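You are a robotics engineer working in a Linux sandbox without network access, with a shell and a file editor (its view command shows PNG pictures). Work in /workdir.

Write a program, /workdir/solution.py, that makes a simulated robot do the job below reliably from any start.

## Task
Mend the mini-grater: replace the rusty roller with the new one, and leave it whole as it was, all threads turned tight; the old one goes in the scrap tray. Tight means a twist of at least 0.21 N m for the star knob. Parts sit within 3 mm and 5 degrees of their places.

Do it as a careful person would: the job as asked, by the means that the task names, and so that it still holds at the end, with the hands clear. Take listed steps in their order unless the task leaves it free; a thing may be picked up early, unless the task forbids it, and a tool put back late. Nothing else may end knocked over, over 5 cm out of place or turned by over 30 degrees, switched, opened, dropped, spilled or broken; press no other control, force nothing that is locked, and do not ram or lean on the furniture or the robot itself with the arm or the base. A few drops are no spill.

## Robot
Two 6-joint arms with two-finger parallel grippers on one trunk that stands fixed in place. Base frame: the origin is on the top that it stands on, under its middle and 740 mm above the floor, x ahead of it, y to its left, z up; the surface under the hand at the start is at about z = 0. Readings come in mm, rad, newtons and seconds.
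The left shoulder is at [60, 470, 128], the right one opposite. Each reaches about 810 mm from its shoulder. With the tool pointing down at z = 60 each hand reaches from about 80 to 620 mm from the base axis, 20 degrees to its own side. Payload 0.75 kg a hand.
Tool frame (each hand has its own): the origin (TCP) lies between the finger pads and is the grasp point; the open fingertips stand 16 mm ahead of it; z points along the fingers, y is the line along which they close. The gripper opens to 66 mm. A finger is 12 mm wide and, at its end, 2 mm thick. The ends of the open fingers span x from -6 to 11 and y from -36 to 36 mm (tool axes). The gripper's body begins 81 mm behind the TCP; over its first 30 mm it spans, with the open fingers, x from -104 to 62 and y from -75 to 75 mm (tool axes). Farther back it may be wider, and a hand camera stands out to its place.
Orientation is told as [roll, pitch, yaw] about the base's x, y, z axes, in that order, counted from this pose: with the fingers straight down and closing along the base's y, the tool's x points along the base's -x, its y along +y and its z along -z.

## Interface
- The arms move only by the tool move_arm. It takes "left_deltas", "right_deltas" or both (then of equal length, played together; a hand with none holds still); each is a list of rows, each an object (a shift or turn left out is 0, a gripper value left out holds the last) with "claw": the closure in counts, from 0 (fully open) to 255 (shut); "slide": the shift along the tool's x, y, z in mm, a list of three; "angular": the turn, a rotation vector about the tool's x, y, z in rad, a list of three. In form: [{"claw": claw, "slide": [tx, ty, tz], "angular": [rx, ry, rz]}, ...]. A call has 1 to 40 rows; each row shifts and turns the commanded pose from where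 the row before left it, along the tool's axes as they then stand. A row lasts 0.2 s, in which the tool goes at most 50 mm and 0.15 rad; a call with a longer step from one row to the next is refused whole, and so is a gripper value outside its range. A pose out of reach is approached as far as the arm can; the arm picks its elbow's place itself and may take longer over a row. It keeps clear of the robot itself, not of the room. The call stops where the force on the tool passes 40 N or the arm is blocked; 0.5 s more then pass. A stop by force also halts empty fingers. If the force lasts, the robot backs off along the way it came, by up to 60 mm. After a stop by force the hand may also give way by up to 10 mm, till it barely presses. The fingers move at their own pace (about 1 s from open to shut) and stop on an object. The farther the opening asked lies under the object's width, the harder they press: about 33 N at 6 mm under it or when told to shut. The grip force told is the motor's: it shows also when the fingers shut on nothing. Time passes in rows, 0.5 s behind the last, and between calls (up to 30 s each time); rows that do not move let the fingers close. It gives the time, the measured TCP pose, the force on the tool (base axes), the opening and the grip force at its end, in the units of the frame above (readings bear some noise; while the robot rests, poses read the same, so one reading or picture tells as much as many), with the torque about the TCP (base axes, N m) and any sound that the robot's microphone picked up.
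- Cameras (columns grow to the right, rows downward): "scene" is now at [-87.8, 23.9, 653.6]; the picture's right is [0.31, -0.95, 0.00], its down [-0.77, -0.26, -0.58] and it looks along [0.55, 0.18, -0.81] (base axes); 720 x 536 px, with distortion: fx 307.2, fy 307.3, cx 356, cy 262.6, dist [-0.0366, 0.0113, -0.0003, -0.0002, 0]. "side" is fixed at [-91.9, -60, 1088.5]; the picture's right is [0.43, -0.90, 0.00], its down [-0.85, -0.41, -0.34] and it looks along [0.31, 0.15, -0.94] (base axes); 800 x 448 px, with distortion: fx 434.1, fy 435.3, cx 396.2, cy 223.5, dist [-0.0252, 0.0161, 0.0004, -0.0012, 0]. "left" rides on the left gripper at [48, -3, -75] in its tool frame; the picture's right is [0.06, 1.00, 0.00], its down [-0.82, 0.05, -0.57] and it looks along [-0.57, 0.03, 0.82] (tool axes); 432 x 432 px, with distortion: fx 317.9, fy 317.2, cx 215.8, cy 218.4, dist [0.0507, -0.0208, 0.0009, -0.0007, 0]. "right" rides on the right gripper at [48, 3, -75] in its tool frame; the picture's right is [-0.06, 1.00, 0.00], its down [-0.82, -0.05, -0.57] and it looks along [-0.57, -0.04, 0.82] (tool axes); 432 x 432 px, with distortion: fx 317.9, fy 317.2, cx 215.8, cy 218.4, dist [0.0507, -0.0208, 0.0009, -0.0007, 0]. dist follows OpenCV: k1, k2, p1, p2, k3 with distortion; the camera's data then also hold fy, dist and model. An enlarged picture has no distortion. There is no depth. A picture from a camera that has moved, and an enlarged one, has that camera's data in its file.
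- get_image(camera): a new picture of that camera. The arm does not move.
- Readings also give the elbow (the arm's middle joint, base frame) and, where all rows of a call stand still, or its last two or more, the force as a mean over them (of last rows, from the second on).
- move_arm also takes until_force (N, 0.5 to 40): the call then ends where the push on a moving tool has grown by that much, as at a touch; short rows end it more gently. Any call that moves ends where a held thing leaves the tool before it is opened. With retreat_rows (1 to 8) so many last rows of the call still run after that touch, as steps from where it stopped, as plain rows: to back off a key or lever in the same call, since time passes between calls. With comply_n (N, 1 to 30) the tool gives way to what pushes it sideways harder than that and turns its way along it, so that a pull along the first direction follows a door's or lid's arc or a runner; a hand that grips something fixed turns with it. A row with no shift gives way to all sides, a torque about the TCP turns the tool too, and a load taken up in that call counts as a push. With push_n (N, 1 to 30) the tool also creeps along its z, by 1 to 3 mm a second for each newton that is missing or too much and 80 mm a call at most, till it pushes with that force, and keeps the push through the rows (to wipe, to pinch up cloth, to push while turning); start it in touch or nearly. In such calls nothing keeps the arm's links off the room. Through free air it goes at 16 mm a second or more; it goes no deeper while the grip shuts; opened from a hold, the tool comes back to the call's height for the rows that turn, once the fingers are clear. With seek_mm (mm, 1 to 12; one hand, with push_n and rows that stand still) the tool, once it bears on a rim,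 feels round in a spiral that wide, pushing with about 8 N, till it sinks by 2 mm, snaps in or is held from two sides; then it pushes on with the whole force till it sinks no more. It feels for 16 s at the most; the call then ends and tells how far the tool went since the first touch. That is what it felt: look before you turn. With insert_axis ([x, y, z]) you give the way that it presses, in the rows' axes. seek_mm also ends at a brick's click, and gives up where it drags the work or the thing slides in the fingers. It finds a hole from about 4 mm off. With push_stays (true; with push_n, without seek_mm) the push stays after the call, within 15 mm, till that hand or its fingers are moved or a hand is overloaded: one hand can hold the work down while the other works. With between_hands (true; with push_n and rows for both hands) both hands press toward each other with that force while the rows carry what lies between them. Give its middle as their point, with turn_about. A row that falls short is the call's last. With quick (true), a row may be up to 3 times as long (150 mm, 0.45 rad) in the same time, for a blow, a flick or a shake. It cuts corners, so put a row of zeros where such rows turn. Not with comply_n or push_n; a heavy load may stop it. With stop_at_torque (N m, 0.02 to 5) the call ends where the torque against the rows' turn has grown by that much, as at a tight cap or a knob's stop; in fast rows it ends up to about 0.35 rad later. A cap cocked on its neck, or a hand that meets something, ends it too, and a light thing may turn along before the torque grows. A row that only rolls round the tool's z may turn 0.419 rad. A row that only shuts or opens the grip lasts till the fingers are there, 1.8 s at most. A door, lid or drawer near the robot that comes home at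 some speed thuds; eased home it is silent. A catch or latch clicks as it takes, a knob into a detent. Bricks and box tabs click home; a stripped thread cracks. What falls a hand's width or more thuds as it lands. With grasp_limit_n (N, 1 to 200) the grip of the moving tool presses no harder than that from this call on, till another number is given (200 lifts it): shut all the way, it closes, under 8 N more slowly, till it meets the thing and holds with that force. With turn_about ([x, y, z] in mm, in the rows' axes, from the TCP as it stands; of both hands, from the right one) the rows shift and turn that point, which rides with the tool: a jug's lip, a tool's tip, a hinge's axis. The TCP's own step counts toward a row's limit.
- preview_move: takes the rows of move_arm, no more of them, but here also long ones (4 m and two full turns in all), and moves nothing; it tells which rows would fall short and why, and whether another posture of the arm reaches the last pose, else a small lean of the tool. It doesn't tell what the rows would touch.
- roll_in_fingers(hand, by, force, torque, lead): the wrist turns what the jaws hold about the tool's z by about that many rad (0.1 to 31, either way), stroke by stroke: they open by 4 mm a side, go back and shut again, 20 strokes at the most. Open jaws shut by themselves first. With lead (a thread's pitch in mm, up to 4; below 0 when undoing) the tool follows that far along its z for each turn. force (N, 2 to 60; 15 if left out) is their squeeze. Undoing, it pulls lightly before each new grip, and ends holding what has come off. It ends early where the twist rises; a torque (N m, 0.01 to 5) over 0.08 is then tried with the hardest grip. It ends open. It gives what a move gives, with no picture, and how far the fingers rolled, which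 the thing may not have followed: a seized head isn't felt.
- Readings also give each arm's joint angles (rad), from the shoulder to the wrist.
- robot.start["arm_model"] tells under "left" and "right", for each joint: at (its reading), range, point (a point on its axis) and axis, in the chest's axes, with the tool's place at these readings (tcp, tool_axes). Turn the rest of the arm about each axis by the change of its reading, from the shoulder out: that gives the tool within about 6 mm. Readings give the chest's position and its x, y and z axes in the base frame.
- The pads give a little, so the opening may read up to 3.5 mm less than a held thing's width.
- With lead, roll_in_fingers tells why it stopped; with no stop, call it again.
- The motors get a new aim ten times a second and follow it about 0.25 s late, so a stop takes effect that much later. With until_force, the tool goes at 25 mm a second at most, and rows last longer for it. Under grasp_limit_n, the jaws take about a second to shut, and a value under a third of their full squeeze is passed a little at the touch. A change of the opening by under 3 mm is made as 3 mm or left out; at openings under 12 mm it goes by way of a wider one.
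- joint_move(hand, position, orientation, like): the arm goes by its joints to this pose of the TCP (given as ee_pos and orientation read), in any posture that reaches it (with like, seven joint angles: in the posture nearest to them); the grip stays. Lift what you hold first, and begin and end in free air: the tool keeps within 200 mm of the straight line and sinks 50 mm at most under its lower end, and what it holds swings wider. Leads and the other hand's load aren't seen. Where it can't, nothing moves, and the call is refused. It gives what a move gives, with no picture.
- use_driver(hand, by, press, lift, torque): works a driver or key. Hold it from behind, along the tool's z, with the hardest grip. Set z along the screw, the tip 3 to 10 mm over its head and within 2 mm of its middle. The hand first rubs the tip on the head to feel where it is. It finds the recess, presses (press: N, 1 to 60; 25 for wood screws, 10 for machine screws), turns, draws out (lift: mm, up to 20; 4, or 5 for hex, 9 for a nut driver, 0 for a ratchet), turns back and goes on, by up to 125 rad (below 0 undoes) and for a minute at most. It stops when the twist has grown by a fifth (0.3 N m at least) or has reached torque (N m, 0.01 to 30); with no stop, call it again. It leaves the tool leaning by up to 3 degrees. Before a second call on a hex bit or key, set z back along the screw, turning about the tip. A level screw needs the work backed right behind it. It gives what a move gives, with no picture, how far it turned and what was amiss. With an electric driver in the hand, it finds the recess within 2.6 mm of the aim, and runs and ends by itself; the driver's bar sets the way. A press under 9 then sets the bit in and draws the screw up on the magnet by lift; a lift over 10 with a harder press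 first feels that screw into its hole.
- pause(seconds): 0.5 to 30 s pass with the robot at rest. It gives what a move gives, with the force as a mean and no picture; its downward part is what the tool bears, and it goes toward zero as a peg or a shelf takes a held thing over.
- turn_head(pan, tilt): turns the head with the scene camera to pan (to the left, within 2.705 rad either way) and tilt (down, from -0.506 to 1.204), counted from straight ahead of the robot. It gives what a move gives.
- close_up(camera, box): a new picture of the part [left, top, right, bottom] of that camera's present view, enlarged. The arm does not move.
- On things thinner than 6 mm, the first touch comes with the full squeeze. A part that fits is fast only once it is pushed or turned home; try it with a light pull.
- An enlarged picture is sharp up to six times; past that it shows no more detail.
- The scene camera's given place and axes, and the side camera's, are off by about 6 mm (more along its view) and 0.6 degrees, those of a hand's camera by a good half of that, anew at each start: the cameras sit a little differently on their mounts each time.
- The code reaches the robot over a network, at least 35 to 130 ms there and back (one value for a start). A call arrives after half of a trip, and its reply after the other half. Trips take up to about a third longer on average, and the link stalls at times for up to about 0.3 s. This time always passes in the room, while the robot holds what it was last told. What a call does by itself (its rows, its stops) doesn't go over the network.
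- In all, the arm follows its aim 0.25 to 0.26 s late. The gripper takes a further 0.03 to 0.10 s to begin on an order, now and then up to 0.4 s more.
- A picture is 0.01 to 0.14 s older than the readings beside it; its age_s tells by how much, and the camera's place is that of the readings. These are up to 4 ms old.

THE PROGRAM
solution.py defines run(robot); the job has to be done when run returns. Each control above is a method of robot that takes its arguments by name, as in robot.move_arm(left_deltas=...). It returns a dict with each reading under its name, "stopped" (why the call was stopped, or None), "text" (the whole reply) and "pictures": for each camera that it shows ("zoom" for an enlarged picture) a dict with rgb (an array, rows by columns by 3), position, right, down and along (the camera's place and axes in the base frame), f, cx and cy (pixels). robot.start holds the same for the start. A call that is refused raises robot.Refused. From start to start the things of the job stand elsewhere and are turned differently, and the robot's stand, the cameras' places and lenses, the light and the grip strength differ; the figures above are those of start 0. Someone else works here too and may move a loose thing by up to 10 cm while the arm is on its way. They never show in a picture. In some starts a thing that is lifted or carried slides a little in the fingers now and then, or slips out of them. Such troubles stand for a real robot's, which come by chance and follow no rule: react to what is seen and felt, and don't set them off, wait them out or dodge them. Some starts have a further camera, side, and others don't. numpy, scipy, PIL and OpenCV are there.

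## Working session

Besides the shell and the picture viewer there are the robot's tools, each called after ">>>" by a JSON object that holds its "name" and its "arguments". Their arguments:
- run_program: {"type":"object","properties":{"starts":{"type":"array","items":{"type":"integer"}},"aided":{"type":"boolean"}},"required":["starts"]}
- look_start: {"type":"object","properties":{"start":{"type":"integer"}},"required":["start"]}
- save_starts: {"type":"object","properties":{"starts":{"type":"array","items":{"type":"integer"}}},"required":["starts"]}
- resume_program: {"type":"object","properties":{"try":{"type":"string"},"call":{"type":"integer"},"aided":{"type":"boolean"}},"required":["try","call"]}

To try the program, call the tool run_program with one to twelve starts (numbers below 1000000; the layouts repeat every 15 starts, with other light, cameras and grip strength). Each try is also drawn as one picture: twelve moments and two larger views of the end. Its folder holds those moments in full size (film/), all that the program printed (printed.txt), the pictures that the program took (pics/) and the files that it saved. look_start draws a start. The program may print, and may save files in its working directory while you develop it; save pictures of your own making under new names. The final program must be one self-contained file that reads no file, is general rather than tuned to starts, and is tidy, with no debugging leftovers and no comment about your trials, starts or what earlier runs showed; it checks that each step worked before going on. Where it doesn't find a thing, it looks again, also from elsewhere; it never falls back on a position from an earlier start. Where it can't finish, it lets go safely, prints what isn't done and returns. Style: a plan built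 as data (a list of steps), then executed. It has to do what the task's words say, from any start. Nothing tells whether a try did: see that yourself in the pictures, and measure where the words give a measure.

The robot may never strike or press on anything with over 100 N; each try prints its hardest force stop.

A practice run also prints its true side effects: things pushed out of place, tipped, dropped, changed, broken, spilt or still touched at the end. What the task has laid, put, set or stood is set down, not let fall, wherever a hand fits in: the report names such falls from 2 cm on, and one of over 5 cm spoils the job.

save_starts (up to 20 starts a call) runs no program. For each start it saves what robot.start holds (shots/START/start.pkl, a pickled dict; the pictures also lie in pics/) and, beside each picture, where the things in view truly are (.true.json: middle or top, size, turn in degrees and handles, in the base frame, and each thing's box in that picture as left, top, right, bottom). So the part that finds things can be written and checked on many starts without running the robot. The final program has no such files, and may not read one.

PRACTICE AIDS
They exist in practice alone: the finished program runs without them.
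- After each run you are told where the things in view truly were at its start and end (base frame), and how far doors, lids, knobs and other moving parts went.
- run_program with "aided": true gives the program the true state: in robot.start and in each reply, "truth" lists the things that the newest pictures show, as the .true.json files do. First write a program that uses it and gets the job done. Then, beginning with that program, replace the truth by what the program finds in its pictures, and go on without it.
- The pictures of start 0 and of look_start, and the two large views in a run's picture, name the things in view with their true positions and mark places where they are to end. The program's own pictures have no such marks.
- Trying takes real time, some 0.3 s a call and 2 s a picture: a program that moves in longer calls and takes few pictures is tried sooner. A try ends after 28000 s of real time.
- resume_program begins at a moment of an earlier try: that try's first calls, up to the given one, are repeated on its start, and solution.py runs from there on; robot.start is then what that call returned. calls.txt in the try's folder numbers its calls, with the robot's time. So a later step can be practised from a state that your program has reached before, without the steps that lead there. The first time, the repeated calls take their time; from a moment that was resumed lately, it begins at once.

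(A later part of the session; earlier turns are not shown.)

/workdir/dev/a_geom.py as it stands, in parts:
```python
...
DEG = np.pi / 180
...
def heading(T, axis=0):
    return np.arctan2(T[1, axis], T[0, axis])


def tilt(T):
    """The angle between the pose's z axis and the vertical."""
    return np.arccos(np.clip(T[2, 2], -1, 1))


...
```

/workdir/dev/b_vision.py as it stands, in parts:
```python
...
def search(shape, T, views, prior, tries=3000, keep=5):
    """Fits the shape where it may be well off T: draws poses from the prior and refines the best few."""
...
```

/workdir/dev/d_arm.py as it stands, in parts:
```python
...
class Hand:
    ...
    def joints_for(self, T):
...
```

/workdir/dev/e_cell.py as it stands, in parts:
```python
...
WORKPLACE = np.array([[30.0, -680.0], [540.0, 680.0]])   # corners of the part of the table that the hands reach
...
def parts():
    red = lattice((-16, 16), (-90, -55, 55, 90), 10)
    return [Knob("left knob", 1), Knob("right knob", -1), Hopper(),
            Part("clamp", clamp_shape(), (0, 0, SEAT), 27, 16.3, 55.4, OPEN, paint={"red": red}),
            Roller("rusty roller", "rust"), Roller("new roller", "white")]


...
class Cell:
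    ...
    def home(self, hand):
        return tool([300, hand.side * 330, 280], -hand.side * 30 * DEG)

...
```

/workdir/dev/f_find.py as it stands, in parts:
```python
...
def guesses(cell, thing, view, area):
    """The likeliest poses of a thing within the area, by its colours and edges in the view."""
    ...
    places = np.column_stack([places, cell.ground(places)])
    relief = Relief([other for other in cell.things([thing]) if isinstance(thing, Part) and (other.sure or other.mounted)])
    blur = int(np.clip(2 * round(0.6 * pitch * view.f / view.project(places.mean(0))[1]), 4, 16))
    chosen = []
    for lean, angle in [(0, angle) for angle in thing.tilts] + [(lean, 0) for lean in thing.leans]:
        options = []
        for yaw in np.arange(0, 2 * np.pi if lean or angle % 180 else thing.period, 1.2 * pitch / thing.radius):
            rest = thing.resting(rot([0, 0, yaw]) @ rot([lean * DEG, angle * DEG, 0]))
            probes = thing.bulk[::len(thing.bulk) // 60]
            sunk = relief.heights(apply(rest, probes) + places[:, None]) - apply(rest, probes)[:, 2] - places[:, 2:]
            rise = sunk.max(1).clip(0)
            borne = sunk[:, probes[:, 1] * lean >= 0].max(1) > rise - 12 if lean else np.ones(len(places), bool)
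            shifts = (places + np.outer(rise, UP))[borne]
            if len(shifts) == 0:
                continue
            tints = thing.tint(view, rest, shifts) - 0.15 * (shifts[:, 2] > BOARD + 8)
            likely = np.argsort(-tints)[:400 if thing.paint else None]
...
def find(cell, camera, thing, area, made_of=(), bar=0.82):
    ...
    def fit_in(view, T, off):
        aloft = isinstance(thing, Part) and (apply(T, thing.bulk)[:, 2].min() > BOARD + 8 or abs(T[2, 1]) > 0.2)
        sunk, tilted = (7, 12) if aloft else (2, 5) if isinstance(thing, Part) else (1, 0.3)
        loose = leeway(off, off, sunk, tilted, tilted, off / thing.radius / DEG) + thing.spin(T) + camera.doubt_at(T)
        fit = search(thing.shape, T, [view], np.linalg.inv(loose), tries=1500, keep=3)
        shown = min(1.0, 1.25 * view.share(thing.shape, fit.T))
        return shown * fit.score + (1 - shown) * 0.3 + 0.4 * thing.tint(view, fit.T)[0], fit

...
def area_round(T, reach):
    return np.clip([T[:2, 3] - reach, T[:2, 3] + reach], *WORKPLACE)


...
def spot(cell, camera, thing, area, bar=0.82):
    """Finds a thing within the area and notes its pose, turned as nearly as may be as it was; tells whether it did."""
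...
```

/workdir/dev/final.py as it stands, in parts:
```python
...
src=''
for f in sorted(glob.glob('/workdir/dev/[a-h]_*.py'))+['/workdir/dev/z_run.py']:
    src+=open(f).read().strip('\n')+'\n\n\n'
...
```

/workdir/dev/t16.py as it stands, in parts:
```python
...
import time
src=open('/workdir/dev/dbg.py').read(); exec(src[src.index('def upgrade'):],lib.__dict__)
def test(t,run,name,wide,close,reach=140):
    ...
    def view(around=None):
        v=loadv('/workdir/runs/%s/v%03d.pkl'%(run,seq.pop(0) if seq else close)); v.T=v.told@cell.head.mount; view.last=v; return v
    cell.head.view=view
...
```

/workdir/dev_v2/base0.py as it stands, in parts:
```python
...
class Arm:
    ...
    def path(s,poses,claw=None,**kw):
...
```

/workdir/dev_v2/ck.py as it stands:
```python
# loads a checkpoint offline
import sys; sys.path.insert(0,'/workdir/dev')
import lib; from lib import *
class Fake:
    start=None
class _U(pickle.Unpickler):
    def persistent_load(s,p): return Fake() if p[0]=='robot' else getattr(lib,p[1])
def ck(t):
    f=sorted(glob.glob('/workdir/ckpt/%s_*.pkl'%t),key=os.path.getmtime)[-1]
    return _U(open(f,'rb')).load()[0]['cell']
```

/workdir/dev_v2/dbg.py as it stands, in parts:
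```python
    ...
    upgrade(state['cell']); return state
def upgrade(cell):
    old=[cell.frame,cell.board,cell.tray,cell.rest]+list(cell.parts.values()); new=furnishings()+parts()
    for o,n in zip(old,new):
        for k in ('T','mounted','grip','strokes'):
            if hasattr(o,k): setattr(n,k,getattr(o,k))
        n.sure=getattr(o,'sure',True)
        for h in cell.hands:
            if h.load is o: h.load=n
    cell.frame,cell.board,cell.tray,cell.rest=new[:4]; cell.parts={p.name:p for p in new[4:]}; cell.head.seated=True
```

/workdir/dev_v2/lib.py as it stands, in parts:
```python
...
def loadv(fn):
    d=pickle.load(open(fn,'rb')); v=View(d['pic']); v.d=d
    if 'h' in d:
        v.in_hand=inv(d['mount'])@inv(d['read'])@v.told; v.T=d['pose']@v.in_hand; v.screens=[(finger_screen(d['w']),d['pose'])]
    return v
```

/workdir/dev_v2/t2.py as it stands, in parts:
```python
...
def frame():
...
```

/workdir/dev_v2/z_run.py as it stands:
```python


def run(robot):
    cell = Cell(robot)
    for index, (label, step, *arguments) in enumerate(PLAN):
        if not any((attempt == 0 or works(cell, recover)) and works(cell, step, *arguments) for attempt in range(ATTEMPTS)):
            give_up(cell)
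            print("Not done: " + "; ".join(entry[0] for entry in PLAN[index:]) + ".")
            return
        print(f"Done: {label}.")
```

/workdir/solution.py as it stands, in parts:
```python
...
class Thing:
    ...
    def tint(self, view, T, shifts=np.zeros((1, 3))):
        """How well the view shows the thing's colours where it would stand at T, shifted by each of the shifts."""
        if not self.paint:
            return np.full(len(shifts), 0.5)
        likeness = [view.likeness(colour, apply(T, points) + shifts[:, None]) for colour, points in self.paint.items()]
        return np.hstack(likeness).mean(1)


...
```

>>> {"name": "run_program", "arguments": {"starts": [200,201,202,203,204,205,206,207,208,209,210,211]}}

```text
start 200: the program ran to its end; ended at 92 s after 65 calls; force stops 0; side effects: none; picture: runs/041_start200/film.png
truly, at the start (base frame, mm): new roller middle [215.0, -326.0, 36.0], turned 31.0 degrees; red bearing clamp middle [265.0, -80.0, 86.0], turned -90.0 degrees; steel hopper middle [265.0, -80.0, 128.0], turned -90.0 degrees; star knob middle [265.0, 8.0, 104.0], turned -90.0 degrees; star knob middle [265.0, -168.0, 104.0], turned -90.0 degrees; rusty roller middle [266.0, -80.0, 74.0], turned -90.0 degrees; scrap tray top [245.0, 190.0, 16.0], turned -90.0 degrees; green grater frame middle [307.0, -80.0, 60.0], turned -90.0 degrees; roller rest middle [265.0, -330.0, 29.0], turned -90.0 degrees; beige work board middle [335.0, -80.0, 6.0], turned -90.0 degrees; scrap tray middle [245.0, 190.0, 25.0], turned -90.0 degrees
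truly, at the end (base frame, mm): new roller middle [215.0, -326.0, 36.0], turned 31.0 degrees; red bearing clamp middle [265.0, -80.0, 86.0], turned -90.0 degrees; steel hopper middle [265.0, -80.0, 128.0], turned -90.0 degrees; star knob middle [265.0, 8.0, 104.0], turned -90.0 degrees; star knob middle [265.0, -168.0, 104.0], turned -90.0 degrees; rusty roller middle [266.0, -80.0, 74.0], turned -90.0 degrees; scrap tray top [245.0, 190.0, 16.0], turned -90.0 degrees; roller rest middle [265.0, -330.0, 29.0], turned -90.0 degrees; scrap tray middle [245.0, 190.0, 25.0], turned -90.0 degrees; green grater frame middle [307.0, -80.0, 60.0], turned -90.0 degrees; beige work board middle [335.0, -80.0, 6.0], turned -90.0 degrees; grater leaflet middle [631.0, 115.0, 133.0], turned -89.0 degrees
Done: find the grater.
Done: calibrate the arms on the grater.
Trouble: slice step cannot be zero.
Trouble: slice step cannot be zero.
Trouble: slice step cannot be zero.
Trouble: slice step cannot be zero.
Trouble: slice step cannot be zero.
Trouble: slice step cannot be zero.
Not done: find the board, the tray and the new roller; take off the left knob; take off the right knob; take off the hopper; take off the clamp; lay the rusty roller in the scrap tray; put in the new roller; put on the clamp; put on the hopper; put on the left knob; turn the left knob tight; put on the right knob; turn the right knob tight; look the work over with the hands clear.

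start 201: the program ran to its end; ended at 97 s after 70 calls; force stops 0; side effects: none; picture: runs/041_start201/film.png
truly, at the start (base frame, mm): new roller middle [172.0, -231.0, 33.0], turned 26.0 degrees; red bearing clamp middle [265.0, -30.0, 86.0], turned -90.0 degrees; steel hopper middle [265.0, -30.0, 128.0], turned -90.0 degrees; star knob middle [265.0, 58.0, 104.0], turned -90.0 degrees; star knob middle [265.0, -118.0, 104.0], turned -90.0 degrees; rusty roller middle [266.0, -30.0, 74.0], turned -90.0 degrees; scrap tray top [245.0, 240.0, 16.0], turned -90.0 degrees; green grater frame middle [307.0, -30.0, 60.0], turned -90.0 degrees; beige work board middle [335.0, -30.0, 6.0], turned -90.0 degrees; roller rest middle [265.0, -280.0, 29.0], turned -90.0 degrees; scrap tray middle [245.0, 240.0, 25.0], turned -90.0 degrees; grater leaflet middle [635.0, 210.0, 133.0], turned -90.0 degrees
truly, at the end (base frame, mm): new roller middle [172.0, -231.0, 33.0], turned 26.0 degrees; red bearing clamp middle [265.0, -30.0, 86.0], turned -90.0 degrees; steel hopper middle [265.0, -30.0, 128.0], turned -90.0 degrees; star knob middle [265.0, 58.0, 104.0], turned -90.0 degrees; star knob middle [265.0, -118.0, 104.0], turned -90.0 degrees; rusty roller middle [266.0, -30.0, 74.0], turned -90.0 degrees; scrap tray top [245.0, 240.0, 16.0], turned -90.0 degrees; roller rest middle [265.0, -280.0, 29.0], turned -90.0 degrees; scrap tray middle [245.0, 240.0, 25.0], turned -90.0 degrees; green grater frame middle [307.0, -30.0, 60.0], turned -90.0 degrees; grater leaflet middle [635.0, 210.0, 133.0], turned -90.0 degrees; beige work board middle [335.0, -30.0, 6.0], turned -90.0 degrees
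Done: find the grater.
Done: calibrate the arms on the grater.
Trouble: slice step cannot be zero.
Trouble: slice step cannot be zero.
Trouble: slice step cannot be zero.
Trouble: slice step cannot be zero.
Trouble: slice step cannot be zero.
Trouble: slice step cannot be zero.
Not done: find the board, the tray and the new roller; take off the left knob; take off the right knob; take off the hopper; take off the clamp; lay the rusty roller in the scrap tray; put in the new roller; put on the clamp; put on the hopper; put on the left knob; turn the left knob tight; put on the right knob; turn the right knob tight; look the work over with the hands clear.

start 202: the program ran to its end; ended at 110 s after 75 calls; force stops 0; side effects: none; picture: runs/041_start202/film.png
truly, at the start (base frame, mm): new roller middle [168.0, -213.0, 33.0], turned -97.0 degrees; red bearing clamp middle [265.0, -30.0, 86.0], turned -90.0 degrees; steel hopper middle [265.0, -30.0, 128.0], turned -90.0 degrees; star knob middle [265.0, 58.0, 104.0], turned -90.0 degrees; star knob middle [265.0, -118.0, 104.0], turned -90.0 degrees; rusty roller middle [266.0, -30.0, 74.0], turned -90.0 degrees; scrap tray top [245.0, 240.0, 16.0], turned -90.0 degrees; green grater frame middle [307.0, -30.0, 60.0], turned -90.0 degrees; scrap tray middle [245.0, 240.0, 25.0], turned -90.0 degrees; beige work board middle [335.0, -30.0, 6.0], turned -90.0 degrees; roller rest middle [265.0, -280.0, 29.0], turned -90.0 degrees; grater leaflet middle [626.0, 186.0, 133.0], turned -91.0 degrees
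truly, at the end (base frame, mm): new roller middle [168.0, -213.0, 33.0], turned -97.0 degrees; red bearing clamp middle [265.0, -30.0, 86.0], turned -90.0 degrees; steel hopper middle [265.0, -30.0, 128.0], turned -90.0 degrees; star knob middle [265.0, 58.0, 104.0], turned -90.0 degrees; star knob middle [265.0, -118.0, 104.0], turned -90.0 degrees; rusty roller middle [266.0, -30.0, 74.0], turned -90.0 degrees; scrap tray top [245.0, 240.0, 16.0], turned -90.0 degrees; roller rest middle [265.0, -280.0, 29.0], turned -90.0 degrees; scrap tray middle [245.0, 240.0, 25.0], turned -90.0 degrees; green grater frame middle [307.0, -30.0, 60.0], turned -90.0 degrees; grater leaflet middle [626.0, 186.0, 133.0], turned -91.0 degrees; beige work board middle [335.0, -30.0, 6.0], turned -90.0 degrees
Done: find the grater.
Done: calibrate the arms on the grater.
Trouble: slice step cannot be zero.
Trouble: slice step cannot be zero.
Trouble: slice step cannot be zero.
Trouble: slice step cannot be zero.
Trouble: slice step cannot be zero.
Trouble: slice step cannot be zero.
Not done: find the board, the tray and the new roller; take off the left knob; take off the right knob; take off the hopper; take off the clamp; lay the rusty roller in the scrap tray; put in the new roller; put on the clamp; put on the hopper; put on the left knob; turn the left knob tight; put on the right knob; turn the right knob tight; look the work over with the hands clear.

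start 203: the program ran to its end; ended at 91 s after 66 calls; force stops 0; side effects: none; picture: runs/041_start203/film.png
truly, at the start (base frame, mm): new roller middle [203.0, -105.0, 33.0], turned -133.0 degrees; red bearing clamp middle [265.0, 120.0, 86.0], turned -90.0 degrees; steel hopper middle [265.0, 120.0, 128.0], turned -90.0 degrees; star knob middle [265.0, 208.0, 104.0], turned -90.0 degrees; star knob middle [265.0, 32.0, 104.0], turned -90.0 degrees; rusty roller middle [266.0, 120.0, 74.0], turned -90.0 degrees; scrap tray top [245.0, 390.0, 16.0], turned -90.0 degrees; scrap tray middle [245.0, 390.0, 25.0], turned -90.0 degrees; green grater frame middle [307.0, 120.0, 60.0], turned -90.0 degrees; beige work board middle [335.0, 120.0, 6.0], turned -90.0 degrees; grater leaflet middle [623.0, 343.0, 133.0], turned -90.0 degrees
truly, at the end (base frame, mm): new roller middle [203.0, -105.0, 33.0], turned -133.0 degrees; red bearing clamp middle [265.0, 120.0, 86.0], turned -90.0 degrees; steel hopper middle [265.0, 120.0, 128.0], turned -90.0 degrees; star knob middle [265.0, 208.0, 104.0], turned -90.0 degrees; star knob middle [265.0, 32.0, 104.0], turned -90.0 degrees; rusty roller middle [266.0, 120.0, 74.0], turned -90.0 degrees; scrap tray top [245.0, 390.0, 16.0], turned -90.0 degrees; scrap tray middle [245.0, 390.0, 25.0], turned -90.0 degrees; green grater frame middle [307.0, 120.0, 60.0], turned -90.0 degrees; roller rest middle [265.0, -130.0, 29.0], turned -90.0 degrees; beige work board middle [335.0, 120.0, 6.0], turned -90.0 degrees; grater leaflet middle [623.0, 343.0, 133.0], turned -90.0 degrees
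Done: find the grater.
Done: calibrate the arms on the grater.
Trouble: slice step cannot be zero.
Trouble: slice step cannot be zero.
Trouble: slice step cannot be zero.
Trouble: slice step cannot be zero.
Trouble: slice step cannot be zero.
Trouble: slice step cannot be zero.
Not done: find the board, the tray and the new roller; take off the left knob; take off the right knob; take off the hopper; take off the clamp; lay the rusty roller in the scrap tray; put in the new roller; put on the clamp; put on the hopper; put on the left knob; turn the left knob tight; put on the right knob; turn the right knob tight; look the work over with the hands clear.

start 204: the program ran to its end; ended at 97 s after 67 calls; force stops 0; side effects: none; picture: runs/041_start204/film.png
truly, at the start (base frame, mm): new roller middle [189.0, -208.0, 33.0], turned -170.0 degrees; red bearing clamp middle [265.0, 20.0, 86.0], turned -90.0 degrees; steel hopper middle [265.0, 20.0, 128.0], turned -90.0 degrees; star knob middle [265.0, 108.0, 104.0], turned -90.0 degrees; star knob middle [265.0, -68.0, 104.0], turned -90.0 degrees; rusty roller middle [266.0, 20.0, 74.0], turned -90.0 degrees; scrap tray top [245.0, 290.0, 16.0], turned -90.0 degrees; green grater frame middle [307.0, 20.0, 60.0], turned -90.0 degrees; beige work board middle [335.0, 20.0, 6.0], turned -90.0 degrees; roller rest middle [265.0, -230.0, 29.0], turned -90.0 degrees; scrap tray middle [245.0, 290.0, 25.0], turned -90.0 degrees
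truly, at the end (base frame, mm): new roller middle [189.0, -208.0, 33.0], turned -170.0 degrees; red bearing clamp middle [265.0, 20.0, 86.0], turned -90.0 degrees; steel hopper middle [265.0, 20.0, 128.0], turned -90.0 degrees; star knob middle [265.0, 108.0, 104.0], turned -90.0 degrees; star knob middle [265.0, -68.0, 104.0], turned -90.0 degrees; rusty roller middle [266.0, 20.0, 74.0], turned -90.0 degrees; scrap tray top [245.0, 290.0, 16.0], turned -90.0 degrees; scrap tray middle [245.0, 290.0, 25.0], turned -90.0 degrees; roller rest middle [265.0, -230.0, 29.0], turned -90.0 degrees; grater leaflet middle [635.0, 276.0, 133.0], turned -90.0 degrees; green grater frame middle [307.0, 20.0, 60.0], turned -90.0 degrees; beige work board middle [335.0, 20.0, 6.0], turned -90.0 degrees
Done: find the grater.
Done: calibrate the arms on the grater.
Trouble: slice step cannot be zero.
Trouble: slice step cannot be zero.
Trouble: slice step cannot be zero.
Trouble: slice step cannot be zero.
Trouble: slice step cannot be zero.
Trouble: slice step cannot be zero.
Not done: find the board, the tray and the new roller; take off the left knob; take off the right knob; take off the hopper; take off the clamp; lay the rusty roller in the scrap tray; put in the new roller; put on the clamp; put on the hopper; put on the left knob; turn the left knob tight; put on the right knob; turn the right knob tight; look the work over with the hands clear.

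start 205: the program ran to its end; ended at 92 s after 69 calls; force stops 0; side effects: none; picture: runs/041_start205/film.png
truly, at the start (base frame, mm): new roller middle [194.0, -127.0, 33.0], turned 12.0 degrees; red bearing clamp middle [265.0, 120.0, 86.0], turned -90.0 degrees; steel hopper middle [265.0, 120.0, 128.0], turned -90.0 degrees; star knob middle [265.0, 208.0, 104.0], turned -90.0 degrees; star knob middle [265.0, 32.0, 104.0], turned -90.0 degrees; rusty roller middle [266.0, 120.0, 74.0], turned -90.0 degrees; scrap tray top [245.0, 390.0, 16.0], turned -90.0 degrees; scrap tray middle [245.0, 390.0, 25.0], turned -90.0 degrees; grater leaflet middle [631.0, 367.0, 133.0], turned -92.0 degrees; green grater frame middle [307.0, 120.0, 60.0], turned -90.0 degrees; beige work board middle [335.0, 120.0, 6.0], turned -90.0 degrees
truly, at the end (base frame, mm): new roller middle [194.0, -127.0, 33.0], turned 12.0 degrees; red bearing clamp middle [265.0, 120.0, 86.0], turned -90.0 degrees; steel hopper middle [265.0, 120.0, 128.0], turned -90.0 degrees; star knob middle [265.0, 208.0, 104.0], turned -90.0 degrees; star knob middle [265.0, 32.0, 104.0], turned -90.0 degrees; rusty roller middle [266.0, 120.0, 74.0], turned -90.0 degrees; scrap tray top [245.0, 390.0, 16.0], turned -90.0 degrees; scrap tray middle [245.0, 390.0, 25.0], turned -90.0 degrees; green grater frame middle [307.0, 120.0, 60.0], turned -90.0 degrees; roller rest middle [265.0, -130.0, 29.0], turned -90.0 degrees; beige work board middle [335.0, 120.0, 6.0], turned -90.0 degrees; grater leaflet middle [631.0, 367.0, 133.0], turned -92.0 degrees
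Done: find the grater.
Done: calibrate the arms on the grater.
Trouble: slice step cannot be zero.
Trouble: slice step cannot be zero.
Trouble: slice step cannot be zero.
Trouble: slice step cannot be zero.
Trouble: slice step cannot be zero.
Trouble: slice step cannot be zero.
Not done: find the board, the tray and the new roller; take off the left knob; take off the right knob; take off the hopper; take off the clamp; lay the rusty roller in the scrap tray; put in the new roller; put on the clamp; put on the hopper; put on the left knob; turn the left knob tight; put on the right knob; turn the right knob tight; look the work over with the hands clear.

start 206: the program ran to its end; ended at 96 s after 70 calls; force stops 0; side effects: none; picture: runs/041_start206/film.png
truly, at the start (base frame, mm): new roller middle [172.0, -247.0, 33.0], turned -98.0 degrees; red bearing clamp middle [265.0, -30.0, 86.0], turned -90.0 degrees; steel hopper middle [265.0, -30.0, 128.0], turned -90.0 degrees; star knob middle [265.0, 58.0, 104.0], turned -90.0 degrees; star knob middle [265.0, -118.0, 104.0], turned -90.0 degrees; rusty roller middle [266.0, -30.0, 74.0], turned -90.0 degrees; scrap tray top [245.0, 240.0, 16.0], turned -90.0 degrees; green grater frame middle [307.0, -30.0, 60.0], turned -90.0 degrees; scrap tray middle [245.0, 240.0, 25.0], turned -90.0 degrees; beige work board middle [335.0, -30.0, 6.0], turned -90.0 degrees; roller rest middle [265.0, -280.0, 29.0], turned -90.0 degrees; grater leaflet middle [627.0, 241.0, 133.0], turned -91.0 degrees
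truly, at the end (base frame, mm): new roller middle [172.0, -247.0, 33.0], turned -98.0 degrees; red bearing clamp middle [265.0, -30.0, 86.0], turned -90.0 degrees; steel hopper middle [265.0, -30.0, 128.0], turned -90.0 degrees; star knob middle [265.0, 58.0, 104.0], turned -90.0 degrees; star knob middle [265.0, -118.0, 104.0], turned -90.0 degrees; rusty roller middle [266.0, -30.0, 74.0], turned -90.0 degrees; scrap tray top [245.0, 240.0, 16.0], turned -90.0 degrees; roller rest middle [265.0, -280.0, 29.0], turned -90.0 degrees; scrap tray middle [245.0, 240.0, 25.0], turned -90.0 degrees; green grater frame middle [307.0, -30.0, 60.0], turned -90.0 degrees; grater leaflet middle [627.0, 241.0, 133.0], turned -91.0 degrees; beige work board middle [335.0, -30.0, 6.0], turned -90.0 degrees
Done: find the grater.
Done: calibrate the arms on the grater.
Trouble: slice step cannot be zero.
Trouble: slice step cannot be zero.
Trouble: slice step cannot be zero.
Trouble: slice step cannot be zero.
Trouble: slice step cannot be zero.
Trouble: slice step cannot be zero.
Not done: find the board, the tray and the new roller; take off the left knob; take off the right knob; take off the hopper; take off the clamp; lay the rusty roller in the scrap tray; put in the new roller; put on the clamp; put on the hopper; put on the left knob; turn the left knob tight; put on the right knob; turn the right knob tight; look the work over with the hands clear.

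start 207: the program ran to its end; ended at 95 s after 66 calls; force stops 0; side effects: none; picture: runs/041_start207/film.png
truly, at the start (base frame, mm): new roller middle [203.0, -259.0, 33.0], turned 80.0 degrees; red bearing clamp middle [265.0, -30.0, 86.0], turned -90.0 degrees; steel hopper middle [265.0, -30.0, 128.0], turned -90.0 degrees; star knob middle [265.0, 58.0, 104.0], turned -90.0 degrees; star knob middle [265.0, -118.0, 104.0], turned -90.0 degrees; rusty roller middle [266.0, -30.0, 74.0], turned -90.0 degrees; scrap tray top [245.0, 240.0, 16.0], turned -90.0 degrees; green grater frame middle [307.0, -30.0, 60.0], turned -90.0 degrees; roller rest middle [265.0, -280.0, 29.0], turned -90.0 degrees; beige work board middle [335.0, -30.0, 6.0], turned -90.0 degrees; scrap tray middle [245.0, 240.0, 25.0], turned -90.0 degrees; grater leaflet middle [623.0, 207.0, 133.0], turned -88.0 degrees
truly, at the end (base frame, mm): new roller middle [203.0, -259.0, 33.0], turned 80.0 degrees; red bearing clamp middle [265.0, -30.0, 86.0], turned -90.0 degrees; steel hopper middle [265.0, -30.0, 128.0], turned -90.0 degrees; star knob middle [265.0, 58.0, 104.0], turned -90.0 degrees; star knob middle [265.0, -118.0, 104.0], turned -90.0 degrees; rusty roller middle [266.0, -30.0, 74.0], turned -90.0 degrees; scrap tray top [245.0, 240.0, 16.0], turned -90.0 degrees; roller rest middle [265.0, -280.0, 29.0], turned -90.0 degrees; scrap tray middle [245.0, 240.0, 25.0], turned -90.0 degrees; green grater frame middle [307.0, -30.0, 60.0], turned -90.0 degrees; grater leaflet middle [623.0, 207.0, 133.0], turned -88.0 degrees; beige work board middle [335.0, -30.0, 6.0], turned -90.0 degrees
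Done: find the grater.
Done: calibrate the arms on the grater.
Trouble: slice step cannot be zero.
Trouble: slice step cannot be zero.
Trouble: slice step cannot be zero.
Trouble: slice step cannot be zero.
Trouble: slice step cannot be zero.
Trouble: slice step cannot be zero.
Not done: find the board, the tray and the new roller; take off the left knob; take off the right knob; take off the hopper; take off the clamp; lay the rusty roller in the scrap tray; put in the new roller; put on the clamp; put on the hopper; put on the left knob; turn the left knob tight; put on the right knob; turn the right knob tight; look the work over with the hands clear.

start 208: the program ran to its end; ended at 93 s after 68 calls; force stops 0; side effects: none; picture: runs/041_start208/film.png
truly, at the start (base frame, mm): new roller middle [269.0, -329.0, 33.0], turned 160.0 degrees; red bearing clamp middle [265.0, 20.0, 86.0], turned -90.0 degrees; steel hopper middle [265.0, 20.0, 128.0], turned -90.0 degrees; star knob middle [265.0, 108.0, 104.0], turned -90.0 degrees; star knob middle [265.0, -68.0, 104.0], turned -90.0 degrees; rusty roller middle [266.0, 20.0, 74.0], turned -90.0 degrees; scrap tray top [245.0, 290.0, 16.0], turned -90.0 degrees; green grater frame middle [307.0, 20.0, 60.0], turned -90.0 degrees; roller rest middle [265.0, -230.0, 29.0], turned -90.0 degrees; beige work board middle [335.0, 20.0, 6.0], turned -90.0 degrees; scrap tray middle [245.0, 290.0, 25.0], turned -90.0 degrees; grater leaflet middle [628.0, 244.0, 133.0], turned -88.0 degrees
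truly, at the end (base frame, mm): new roller middle [269.0, -329.0, 33.0], turned 160.0 degrees; red bearing clamp middle [265.0, 20.0, 86.0], turned -90.0 degrees; steel hopper middle [265.0, 20.0, 128.0], turned -90.0 degrees; star knob middle [265.0, 108.0, 104.0], turned -90.0 degrees; star knob middle [265.0, -68.0, 104.0], turned -90.0 degrees; rusty roller middle [266.0, 20.0, 74.0], turned -90.0 degrees; scrap tray top [245.0, 290.0, 16.0], turned -90.0 degrees; scrap tray middle [245.0, 290.0, 25.0], turned -90.0 degrees; roller rest middle [265.0, -230.0, 29.0], turned -90.0 degrees; grater leaflet middle [628.0, 244.0, 133.0], turned -88.0 degrees; green grater frame middle [307.0, 20.0, 60.0], turned -90.0 degrees; beige work board middle [335.0, 20.0, 6.0], turned -90.0 degrees
Done: find the grater.
Done: calibrate the arms on the grater.
Trouble: slice step cannot be zero.
Trouble: slice step cannot be zero.
Trouble: slice step cannot be zero.
Trouble: slice step cannot be zero.
Trouble: slice step cannot be zero.
Trouble: slice step cannot be zero.
Not done: find the board, the tray and the new roller; take off the left knob; take off the right knob; take off the hopper; take off the clamp; lay the rusty roller in the scrap tray; put in the new roller; put on the clamp; put on the hopper; put on the left knob; turn the left knob tight; put on the right knob; turn the right knob tight; look the work over with the hands clear.

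start 209: the program ran to its end; ended at 96 s after 70 calls; force stops 0; side effects: none; picture: runs/041_start209/film.png
truly, at the start (base frame, mm): new roller middle [200.0, -244.0, 33.0], turned 166.0 degrees; red bearing clamp middle [265.0, -30.0, 86.0], turned -90.0 degrees; steel hopper middle [265.0, -30.0, 128.0], turned -90.0 degrees; star knob middle [265.0, 58.0, 104.0], turned -90.0 degrees; star knob middle [265.0, -118.0, 104.0], turned -90.0 degrees; rusty roller middle [266.0, -30.0, 74.0], turned -90.0 degrees; scrap tray top [245.0, 240.0, 16.0], turned -90.0 degrees; green grater frame middle [307.0, -30.0, 60.0], turned -90.0 degrees; roller rest middle [265.0, -280.0, 29.0], turned -90.0 degrees; scrap tray middle [245.0, 240.0, 25.0], turned -90.0 degrees; beige work board middle [335.0, -30.0, 6.0], turned -90.0 degrees; grater leaflet middle [630.0, 191.0, 133.0], turned -90.0 degrees
truly, at the end (base frame, mm): new roller middle [200.0, -244.0, 33.0], turned 166.0 degrees; red bearing clamp middle [265.0, -30.0, 86.0], turned -90.0 degrees; steel hopper middle [265.0, -30.0, 128.0], turned -90.0 degrees; star knob middle [265.0, 58.0, 104.0], turned -90.0 degrees; star knob middle [265.0, -118.0, 104.0], turned -90.0 degrees; rusty roller middle [266.0, -30.0, 74.0], turned -90.0 degrees; scrap tray top [245.0, 240.0, 16.0], turned -90.0 degrees; roller rest middle [265.0, -280.0, 29.0], turned -90.0 degrees; scrap tray middle [245.0, 240.0, 25.0], turned -90.0 degrees; green grater frame middle [307.0, -30.0, 60.0], turned -90.0 degrees; grater leaflet middle [630.0, 191.0, 133.0], turned -90.0 degrees; beige work board middle [335.0, -30.0, 6.0], turned -90.0 degrees
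Done: find the grater.
Done: calibrate the arms on the grater.
Trouble: slice step cannot be zero.
Trouble: slice step cannot be zero.
Trouble: slice step cannot be zero.
Trouble: slice step cannot be zero.
Trouble: slice step cannot be zero.
Trouble: slice step cannot be zero.
Not done: find the board, the tray and the new roller; take off the left knob; take off the right knob; take off the hopper; take off the clamp; lay the rusty roller in the scrap tray; put in the new roller; put on the clamp; put on the hopper; put on the left knob; turn the left knob tight; put on the right knob; turn the right knob tight; look the work over with the hands clear.

start 210: the program ran to its end; ended at 96 s after 71 calls; force stops 0; side effects: none; picture: runs/041_start210/film.png
truly, at the start (base frame, mm): new roller middle [204.0, -208.0, 33.0], turned -163.0 degrees; red bearing clamp middle [265.0, 20.0, 86.0], turned -90.0 degrees; steel hopper middle [265.0, 20.0, 128.0], turned -90.0 degrees; star knob middle [265.0, 108.0, 104.0], turned -90.0 degrees; star knob middle [265.0, -68.0, 104.0], turned -90.0 degrees; rusty roller middle [266.0, 20.0, 74.0], turned -90.0 degrees; scrap tray top [245.0, 290.0, 16.0], turned -90.0 degrees; green grater frame middle [307.0, 20.0, 60.0], turned -90.0 degrees; roller rest middle [265.0, -230.0, 29.0], turned -90.0 degrees; beige work board middle [335.0, 20.0, 6.0], turned -90.0 degrees; scrap tray middle [245.0, 290.0, 25.0], turned -90.0 degrees
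truly, at the end (base frame, mm): new roller middle [204.0, -208.0, 33.0], turned -163.0 degrees; red bearing clamp middle [265.0, 20.0, 86.0], turned -90.0 degrees; steel hopper middle [265.0, 20.0, 128.0], turned -90.0 degrees; star knob middle [265.0, 108.0, 104.0], turned -90.0 degrees; star knob middle [265.0, -68.0, 104.0], turned -90.0 degrees; rusty roller middle [266.0, 20.0, 74.0], turned -90.0 degrees; scrap tray top [245.0, 290.0, 16.0], turned -90.0 degrees; scrap tray middle [245.0, 290.0, 25.0], turned -90.0 degrees; roller rest middle [265.0, -230.0, 29.0], turned -90.0 degrees; grater leaflet middle [635.0, 260.0, 133.0], turned -90.0 degrees; green grater frame middle [307.0, 20.0, 60.0], turned -90.0 degrees; beige work board middle [335.0, 20.0, 6.0], turned -90.0 degrees
Done: find the grater.
Done: calibrate the arms on the grater.
Trouble: slice step cannot be zero.
Trouble: slice step cannot be zero.
Trouble: slice step cannot be zero.
Trouble: slice step cannot be zero.
Trouble: slice step cannot be zero.
Trouble: slice step cannot be zero.
Not done: find the board, the tray and the new roller; take off the left knob; take off the right knob; take off the hopper; take off the clamp; lay the rusty roller in the scrap tray; put in the new roller; put on the clamp; put on the hopper; put on the left knob; turn the left knob tight; put on the right knob; turn the right knob tight; look the work over with the hands clear.

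start 211: the program ran to its end; ended at 91 s after 67 calls; force stops 0; side effects: none; picture: runs/041_start211/film.png
truly, at the start (base frame, mm): new roller middle [180.0, -172.0, 33.0], turned 163.0 degrees; red bearing clamp middle [265.0, 120.0, 86.0], turned -90.0 degrees; steel hopper middle [265.0, 120.0, 128.0], turned -90.0 degrees; star knob middle [265.0, 208.0, 104.0], turned -90.0 degrees; star knob middle [265.0, 32.0, 104.0], turned -90.0 degrees; rusty roller middle [266.0, 120.0, 74.0], turned -90.0 degrees; scrap tray top [245.0, 390.0, 16.0], turned -90.0 degrees; scrap tray middle [245.0, 390.0, 25.0], turned -90.0 degrees; green grater frame middle [307.0, 120.0, 60.0], turned -90.0 degrees; grater leaflet middle [629.0, 409.0, 133.0], turned -88.0 degrees; beige work board middle [335.0, 120.0, 6.0], turned -90.0 degrees
truly, at the end (base frame, mm): new roller middle [180.0, -172.0, 33.0], turned 163.0 degrees; red bearing clamp middle [265.0, 120.0, 86.0], turned -90.0 degrees; steel hopper middle [265.0, 120.0, 128.0], turned -90.0 degrees; star knob middle [265.0, 208.0, 104.0], turned -90.0 degrees; star knob middle [265.0, 32.0, 104.0], turned -90.0 degrees; rusty roller middle [266.0, 120.0, 74.0], turned -90.0 degrees; scrap tray top [245.0, 390.0, 16.0], turned -90.0 degrees; scrap tray middle [245.0, 390.0, 25.0], turned -90.0 degrees; green grater frame middle [307.0, 120.0, 60.0], turned -90.0 degrees; roller rest middle [265.0, -130.0, 29.0], turned -90.0 degrees; beige work board middle [335.0, 120.0, 6.0], turned -90.0 degrees; grater leaflet middle [629.0, 409.0, 133.0], turned -88.0 degrees
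Done: find the grater.
Done: calibrate the arms on the grater.
Trouble: slice step cannot be zero.
Trouble: slice step cannot be zero.
Trouble: slice step cannot be zero.
Trouble: slice step cannot be zero.
Trouble: slice step cannot be zero.
Trouble: slice step cannot be zero.
Not done: find the board, the tray and the new roller; take off the left knob; take off the right knob; take off the hopper; take off the clamp; lay the rusty roller in the scrap tray; put in the new roller; put on the clamp; put on the hopper; put on the left knob; turn the left knob tight; put on the right knob; turn the right knob tight; look the work over with the hands clear.
```

```bash
cd /workdir; sed -i 's|probes = thing.bulk\[::len(thing.bulk) // 60\]|probes = thing.bulk[::1 + len(thing.bulk) // 60]|' dev/f_find.py; grep -n "// 60" dev/f_find.py; python3 dev/final.py | tail -1
cat > dev/t17.py <<'E'
# the real finder on stored head pictures of the survey (wide view stands in for the close ones)
import sys; sys.path.insert(0,'/workdir/dev')
from ck import *
import time,re
src=open('/workdir/dev/dbg.py').read(); exec(src[src.index('def upgrade'):],lib.__dict__)
for run in sys.argv[1:]:
    txt=open('/workdir/runs/%s/printed.txt'%run).read()
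    t,v0=re.search(r't ([\d.]+) v (\d+) calibrate',txt).groups(); v1=int(re.search(r'v (\d+) find the board',txt).group(1))
    cell=ck(t); lib.upgrade(cell)
    for h in cell.hands: h.q=h.joints_for(cell.home(h))
    wide=loadv('/workdir/runs/%s/v%03d.pkl'%(run,int(v0)+2)); tr=wide.d['truth']; tr=tr['things'] if isinstance(tr,dict) else tr
    def view(around=None):
        wide.T=wide.told@cell.head.mount; wide.screens=[]; return wide
    cell.head.view=view
    for thing in (cell.board,cell.tray,cell.parts['new roller'],cell.rest):
        t0=time.time(); ok=spot(cell,cell.head,thing,WORKPLACE,0.6)
        print(run,thing.name,len(thing.bulk),'%.0fs'%(time.time()-t0),ok and (thing.T[:3,3],round(heading(thing.T,1)/DEG),round(tilt(thing.T)/DEG)),[(x['centre'],x['yaw']) for x in tr if thing.name in x['name'] and 'centre' in x],flush=True)
    if run==sys.argv[1]:
        for p in cell.parts.values(): print(p.name,len(guesses(cell,p,wide,area_round(cell.frame.T,140))))
E
OMP_NUM_THREADS=1 timeout 570 python3 dev/t17.py 039_start112 039_start113 039_start114 039_start116 039_start118 039_start121 038_start106 038_start110 | cut -c1-220
```

```text
17:            probes = thing.bulk[::1 + len(thing.bulk) // 60]
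1990 lines
   find board [1.18 1.17 1.17 1.16 0.88] [  1.18   0.91 405.     0.42] [  1.18   0.91 405.     0.41]
039_start112 board 199 5s (array([329.19, -32.24,  12.33]), 90, 0) [([335.0, -30.0, 6.0], -90.0)]
   find tray [1.3  1.3  1.3  0.63 0.58] [  1.3    1.   140.     0.17] [  1.3   1.  140.    0.2]
039_start112 tray 47 1s (array([242.35, 239.61,  11.74]), 90, 0) [([245.0, 240.0, 25.0], -90.0)]
   find new roller [1.01 0.87 0.79 0.75 0.73] [  1.02   0.71 187.     2.41] [  0.88   0.64 213.    11.63] [  0.89   0.65 211.    11.83] [  1.03   0.72 185.     4.48]
039_start112 new roller 202 5s (array([ 163.93, -216.71,   30.88]), 81, 4) [([168.0, -213.0, 33.0], -97.0)]
   find roller rest [1.07 1.06 0.58 0.57 0.56] [  1.06   0.73 306.     0.09] [  1.06   0.73 306.     0.09]
039_start112 roller rest 138 2s (array([ 259.67, -280.82,   12.07]), 91, 0) [([265.0, -280.0, 29.0], -90.0)]
left knob 15
right knob 17
hopper 20
clamp 15
rusty roller 15
new roller 15
   find board [1.15 1.11 1.11 1.08 0.85] [  1.14   0.94 405.     0.38] [  1.13   0.93 405.     0.38]
039_start113 board 199 5s (array([331.86, 124.61,  12.22]), 90, 0) [([335.0, 120.0, 6.0], -90.0)]
   find tray [1.31 1.3  1.3  0.72 0.54] [  1.3    1.   140.     0.03] [  1.3    1.   140.     0.02]
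039_start113 tray 47 1s (array([243.18, 396.75,  11.69]), 91, 0) [([245.0, 390.0, 25.0], -90.0)]
   find new roller [1.06 0.86 0.67 0.65 0.64] [  1.06   0.78 204.     7.46] [  0.88   0.65 185.     4.75] [  0.85   0.62 186.     1.4 ] [  1.06   0.78 213.     6.6 ]
039_start113 new roller 202 5s (array([205.14, -99.33,  31.94]), 51, 7) [([203.0, -105.0, 33.0], -133.0)]
   find roller rest [0.88 0.85 0.85 0.44 0.38] [  0.86   0.61 268.     0.03] [  0.86   0.61 271.     0.05]
039_start113 roller rest 138 2s (array([ 265.92, -125.71,   12.08]), 91, 0) [([265.0, -130.0, 29.0], -90.0)]
   find board [1.23 1.21 1.21 1.2  1.2 ] [  1.23   0.91 405.     0.36] [  1.23   0.91 405.     0.35]
039_start114 board 199 5s (array([339.34,  21.84,  12.22]), 90, 0) [([335.0, 20.0, 6.0], -90.0)]
   find tray [1.3  1.3  1.3  0.66 0.6 ] [  1.3    1.   140.     0.06] [  1.3    1.   140.     0.08]
039_start114 tray 47 1s (array([254.04, 293.83,  11.92]), 90, 0) [([245.0, 290.0, 25.0], -90.0)]
   find new roller [0.94 0.79 0.76 0.69 0.65] [  0.93   0.63 219.    15.07] [  0.9    0.65 188.    17.57] [  0.81   0.56 223.     7.84] [  0.93   0.64 239.     3.43] [  0.75   0.5  232.    13.1 ] [  0.73   0.47 236.    1
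039_start114 new roller 202 6s (array([ 193.37, -205.72,   33.74]), 12, 3) [([189.0, -208.0, 33.0], -170.0)]
   find roller rest [1.   0.99 0.99 0.58 0.54] [  0.99   0.63 282.     0.02] [  0.99   0.63 283.     0.04]
039_start114 roller rest 138 2s (array([ 269.01, -227.82,   12.24]), 91, 0) [([265.0, -230.0, 29.0], -90.0)]
   find board [1.25 1.25 0.95 0.9  0.88] [  1.25   0.94 405.     0.54] [  1.25   0.93 405.     0.53]
039_start116 board 199 5s (array([339.44, -35.02,  12.98]), 90, 0) [([335.0, -30.0, 6.0], -90.0)]
   find tray [1.33 1.32 0.77 0.75 0.7 ] [  1.33   1.   140.     0.11] [  1.33   1.   140.     0.12]
039_start116 tray 47 1s (array([253.02, 237.69,  11.81]), 90, 0) [([245.0, 240.0, 25.0], -90.0)]
   find new roller [0.96 0.79 0.78 0.72 0.61] [  0.94   0.61 231.     9.05] [  0.82   0.57 216.    12.96] [  0.8    0.57 244.     3.49] [  0.92   0.59 238.     0.42] [  0.73   0.49 217.    15.82] [  0.7    0.45 239.    1
039_start116 new roller 202 6s (array([ 178.48, -253.94,   31.99]), 78, 9) [([172.0, -247.0, 33.0], -98.0)]
   find roller rest [1.02 0.69 0.47 0.45 0.43] [  1.02   0.67 306.     0.11]
039_start116 roller rest 138 2s (array([ 273.09, -282.95,   11.85]), 92, 0) [([265.0, -280.0, 29.0], -90.0)]
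   find board [1.18 1.18 1.18 1.18 1.17] [  1.18   0.98 405.     0.48] [  1.18   0.98 405.     0.46]
039_start118 board 199 6s (array([328.08,  16.25,  12.62]), 90, 0) [([335.0, 20.0, 6.0], -90.0)]
   find tray [1.34 1.34 1.34 0.63 0.6 ] [  1.34   1.   140.     0.08] [  1.34   1.   140.     0.13]
039_start118 tray 47 1s (array([241.06, 288.4 ,  11.85]), 90, 0) [([245.0, 290.0, 25.0], -90.0)]
   find new roller [0.92 0.79 0.7  0.7  0.69] [  0.92   0.69 236.     2.5 ] [  0.79   0.56 237.     1.15] [  0.79   0.56 238.     0.89] [  0.92   0.69 237.     2.35]
039_start118 new roller 202 5s (array([ 263.11, -332.43,   32.86]), -21, 2) [([269.0, -329.0, 33.0], 160.0)]
   find roller rest [1.07 1.06 0.67 0.6  0.55] [  1.02   0.72 305.     0.03] [  1.04   0.73 305.     0.01]
039_start118 roller rest 138 2s (array([ 262.1 , -234.13,   12.25]), 90, 0) [([265.0, -230.0, 29.0], -90.0)]
   find board [1.13 1.11 1.11 1.11 0.87] [  1.15   0.9  404.     0.36] [  1.15   0.9  403.     0.41]
039_start121 board 199 6s (array([339.31, 127.57,  15.35]), 90, 0) [([335.0, 120.0, 6.0], -90.0)]
   find tray [1.33 1.32 1.32 0.73 0.55] [  1.32   1.   140.     0.32] [  1.32   1.   140.     0.28]
039_start121 tray 47 1s (array([252.75, 402.58,  12.43]), 90, 0) [([245.0, 390.0, 25.0], -90.0)]
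   find new roller [0.9  0.89 0.89 0.78 0.74] [  0.9    0.64 245.     2.79] [  0.78   0.54 248.     2.71] [  0.9    0.64 244.     8.5 ] [  0.79   0.54 246.     8.46] [  0.88   0.64 242.    34.67] [  0.79   0.55 243.    3
039_start121 new roller 202 6s (array([ 188.42, -165.66,   34.4 ]), -17, 3) [([180.0, -172.0, 33.0], 163.0)]
   find roller rest [0.74 0.63 0.57 0.44 0.31] [  0.73   0.58 112.     0.13] [  0.63   0.38 307.     0.07]
039_start121 roller rest 138 1s (array([ 275.1 , -123.25,   12.  ]), 91, 0) [([265.0, -130.0, 29.0], -90.0)]Traceback (most recent call last):
  File "/workdir/dev/t17.py", line 8, in <module>
    t,v0=re.search(r't ([\d.]+) v (\d+) calibrate',txt).groups(); v1=int(re.search(r'v (\d+) find the board',txt).group(1))
                                                                         ^^^^^^^^^^^^^^^^^^^^^^^^^^^^^^^^^^^^^^^^^^^^^^
AttributeError: 'NoneType' object has no attribute 'group'
```

```bash
cd /workdir; python3 - <<'E'
fn='dev/f_find.py'; s=open(fn).read()
a="+ 0.4 * thing.tint(view, fit.T)[0], fit"; assert s.count(a)==1
open(fn,'w').write(s.replace(a,"+ 0.4 * thing.tint(view, fit.T)[0] - 0.04 * aloft, fit"))
E
python3 dev/final.py; cp solution.py dev/final_v2.py.txt; OMP_NUM_THREADS=1 python3 dev/t17.py 039_start121 | grep -v find | cut -c1-200;  OMP_NUM_THREADS=1 python3 dev/t16.py
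```

```text
undefined set()
unused defs set()
unused attrs set()
unused in back_off {'cell'}
unused in put_down_here {'cell'}
unused in twins {'T'}
unused in spin {'T'}
long []
1990 lines
039_start121 board 199 6s (array([339.31, 127.57,  15.35]), 90, 0) [([335.0, 120.0, 6.0], -90.0)]
039_start121 tray 47 1s (array([252.75, 402.58,  12.43]), 90, 0) [([245.0, 390.0, 25.0], -90.0)]
039_start121 new roller 202 6s (array([ 188.42, -165.66,   34.4 ]), -17, 3) [([180.0, -172.0, 33.0], 163.0)]
039_start121 roller rest 138 2s (array([ 275.1 , -123.25,   12.  ]), 91, 0) [([265.0, -130.0, 29.0], -90.0)]
left knob 15
right knob 15
hopper 20
clamp 15
rusty roller 15
new roller 15
   find hopper [1.1  0.9  0.81 0.78 0.76] [  1.14   0.94 242.    90.9 ] [  0.9    0.74 274.    90.47]
10.893478631973267 [ 350.84 -168.26   49.16] 90.89670707478454 [([348.0, -169.0, 49.0], 90)]
[(np.float64(2.08), 'right', 43), (np.float64(1.29), 'right', 53)]
   find clamp [1.1  1.02 1.02 0.79 0.74] [  1.16   0.92 419.    53.86] [  1.02   0.88 484.    37.64] [  1.02   0.88 483.    37.44]
7.7537314891815186 [282.13 242.55  76.85] 53.86292336291512 [([299.0, 221.0, 72.0], 37)]
[(np.float64(2.34), 'left', 54), (np.float64(2.3), 'left', 54)]
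```

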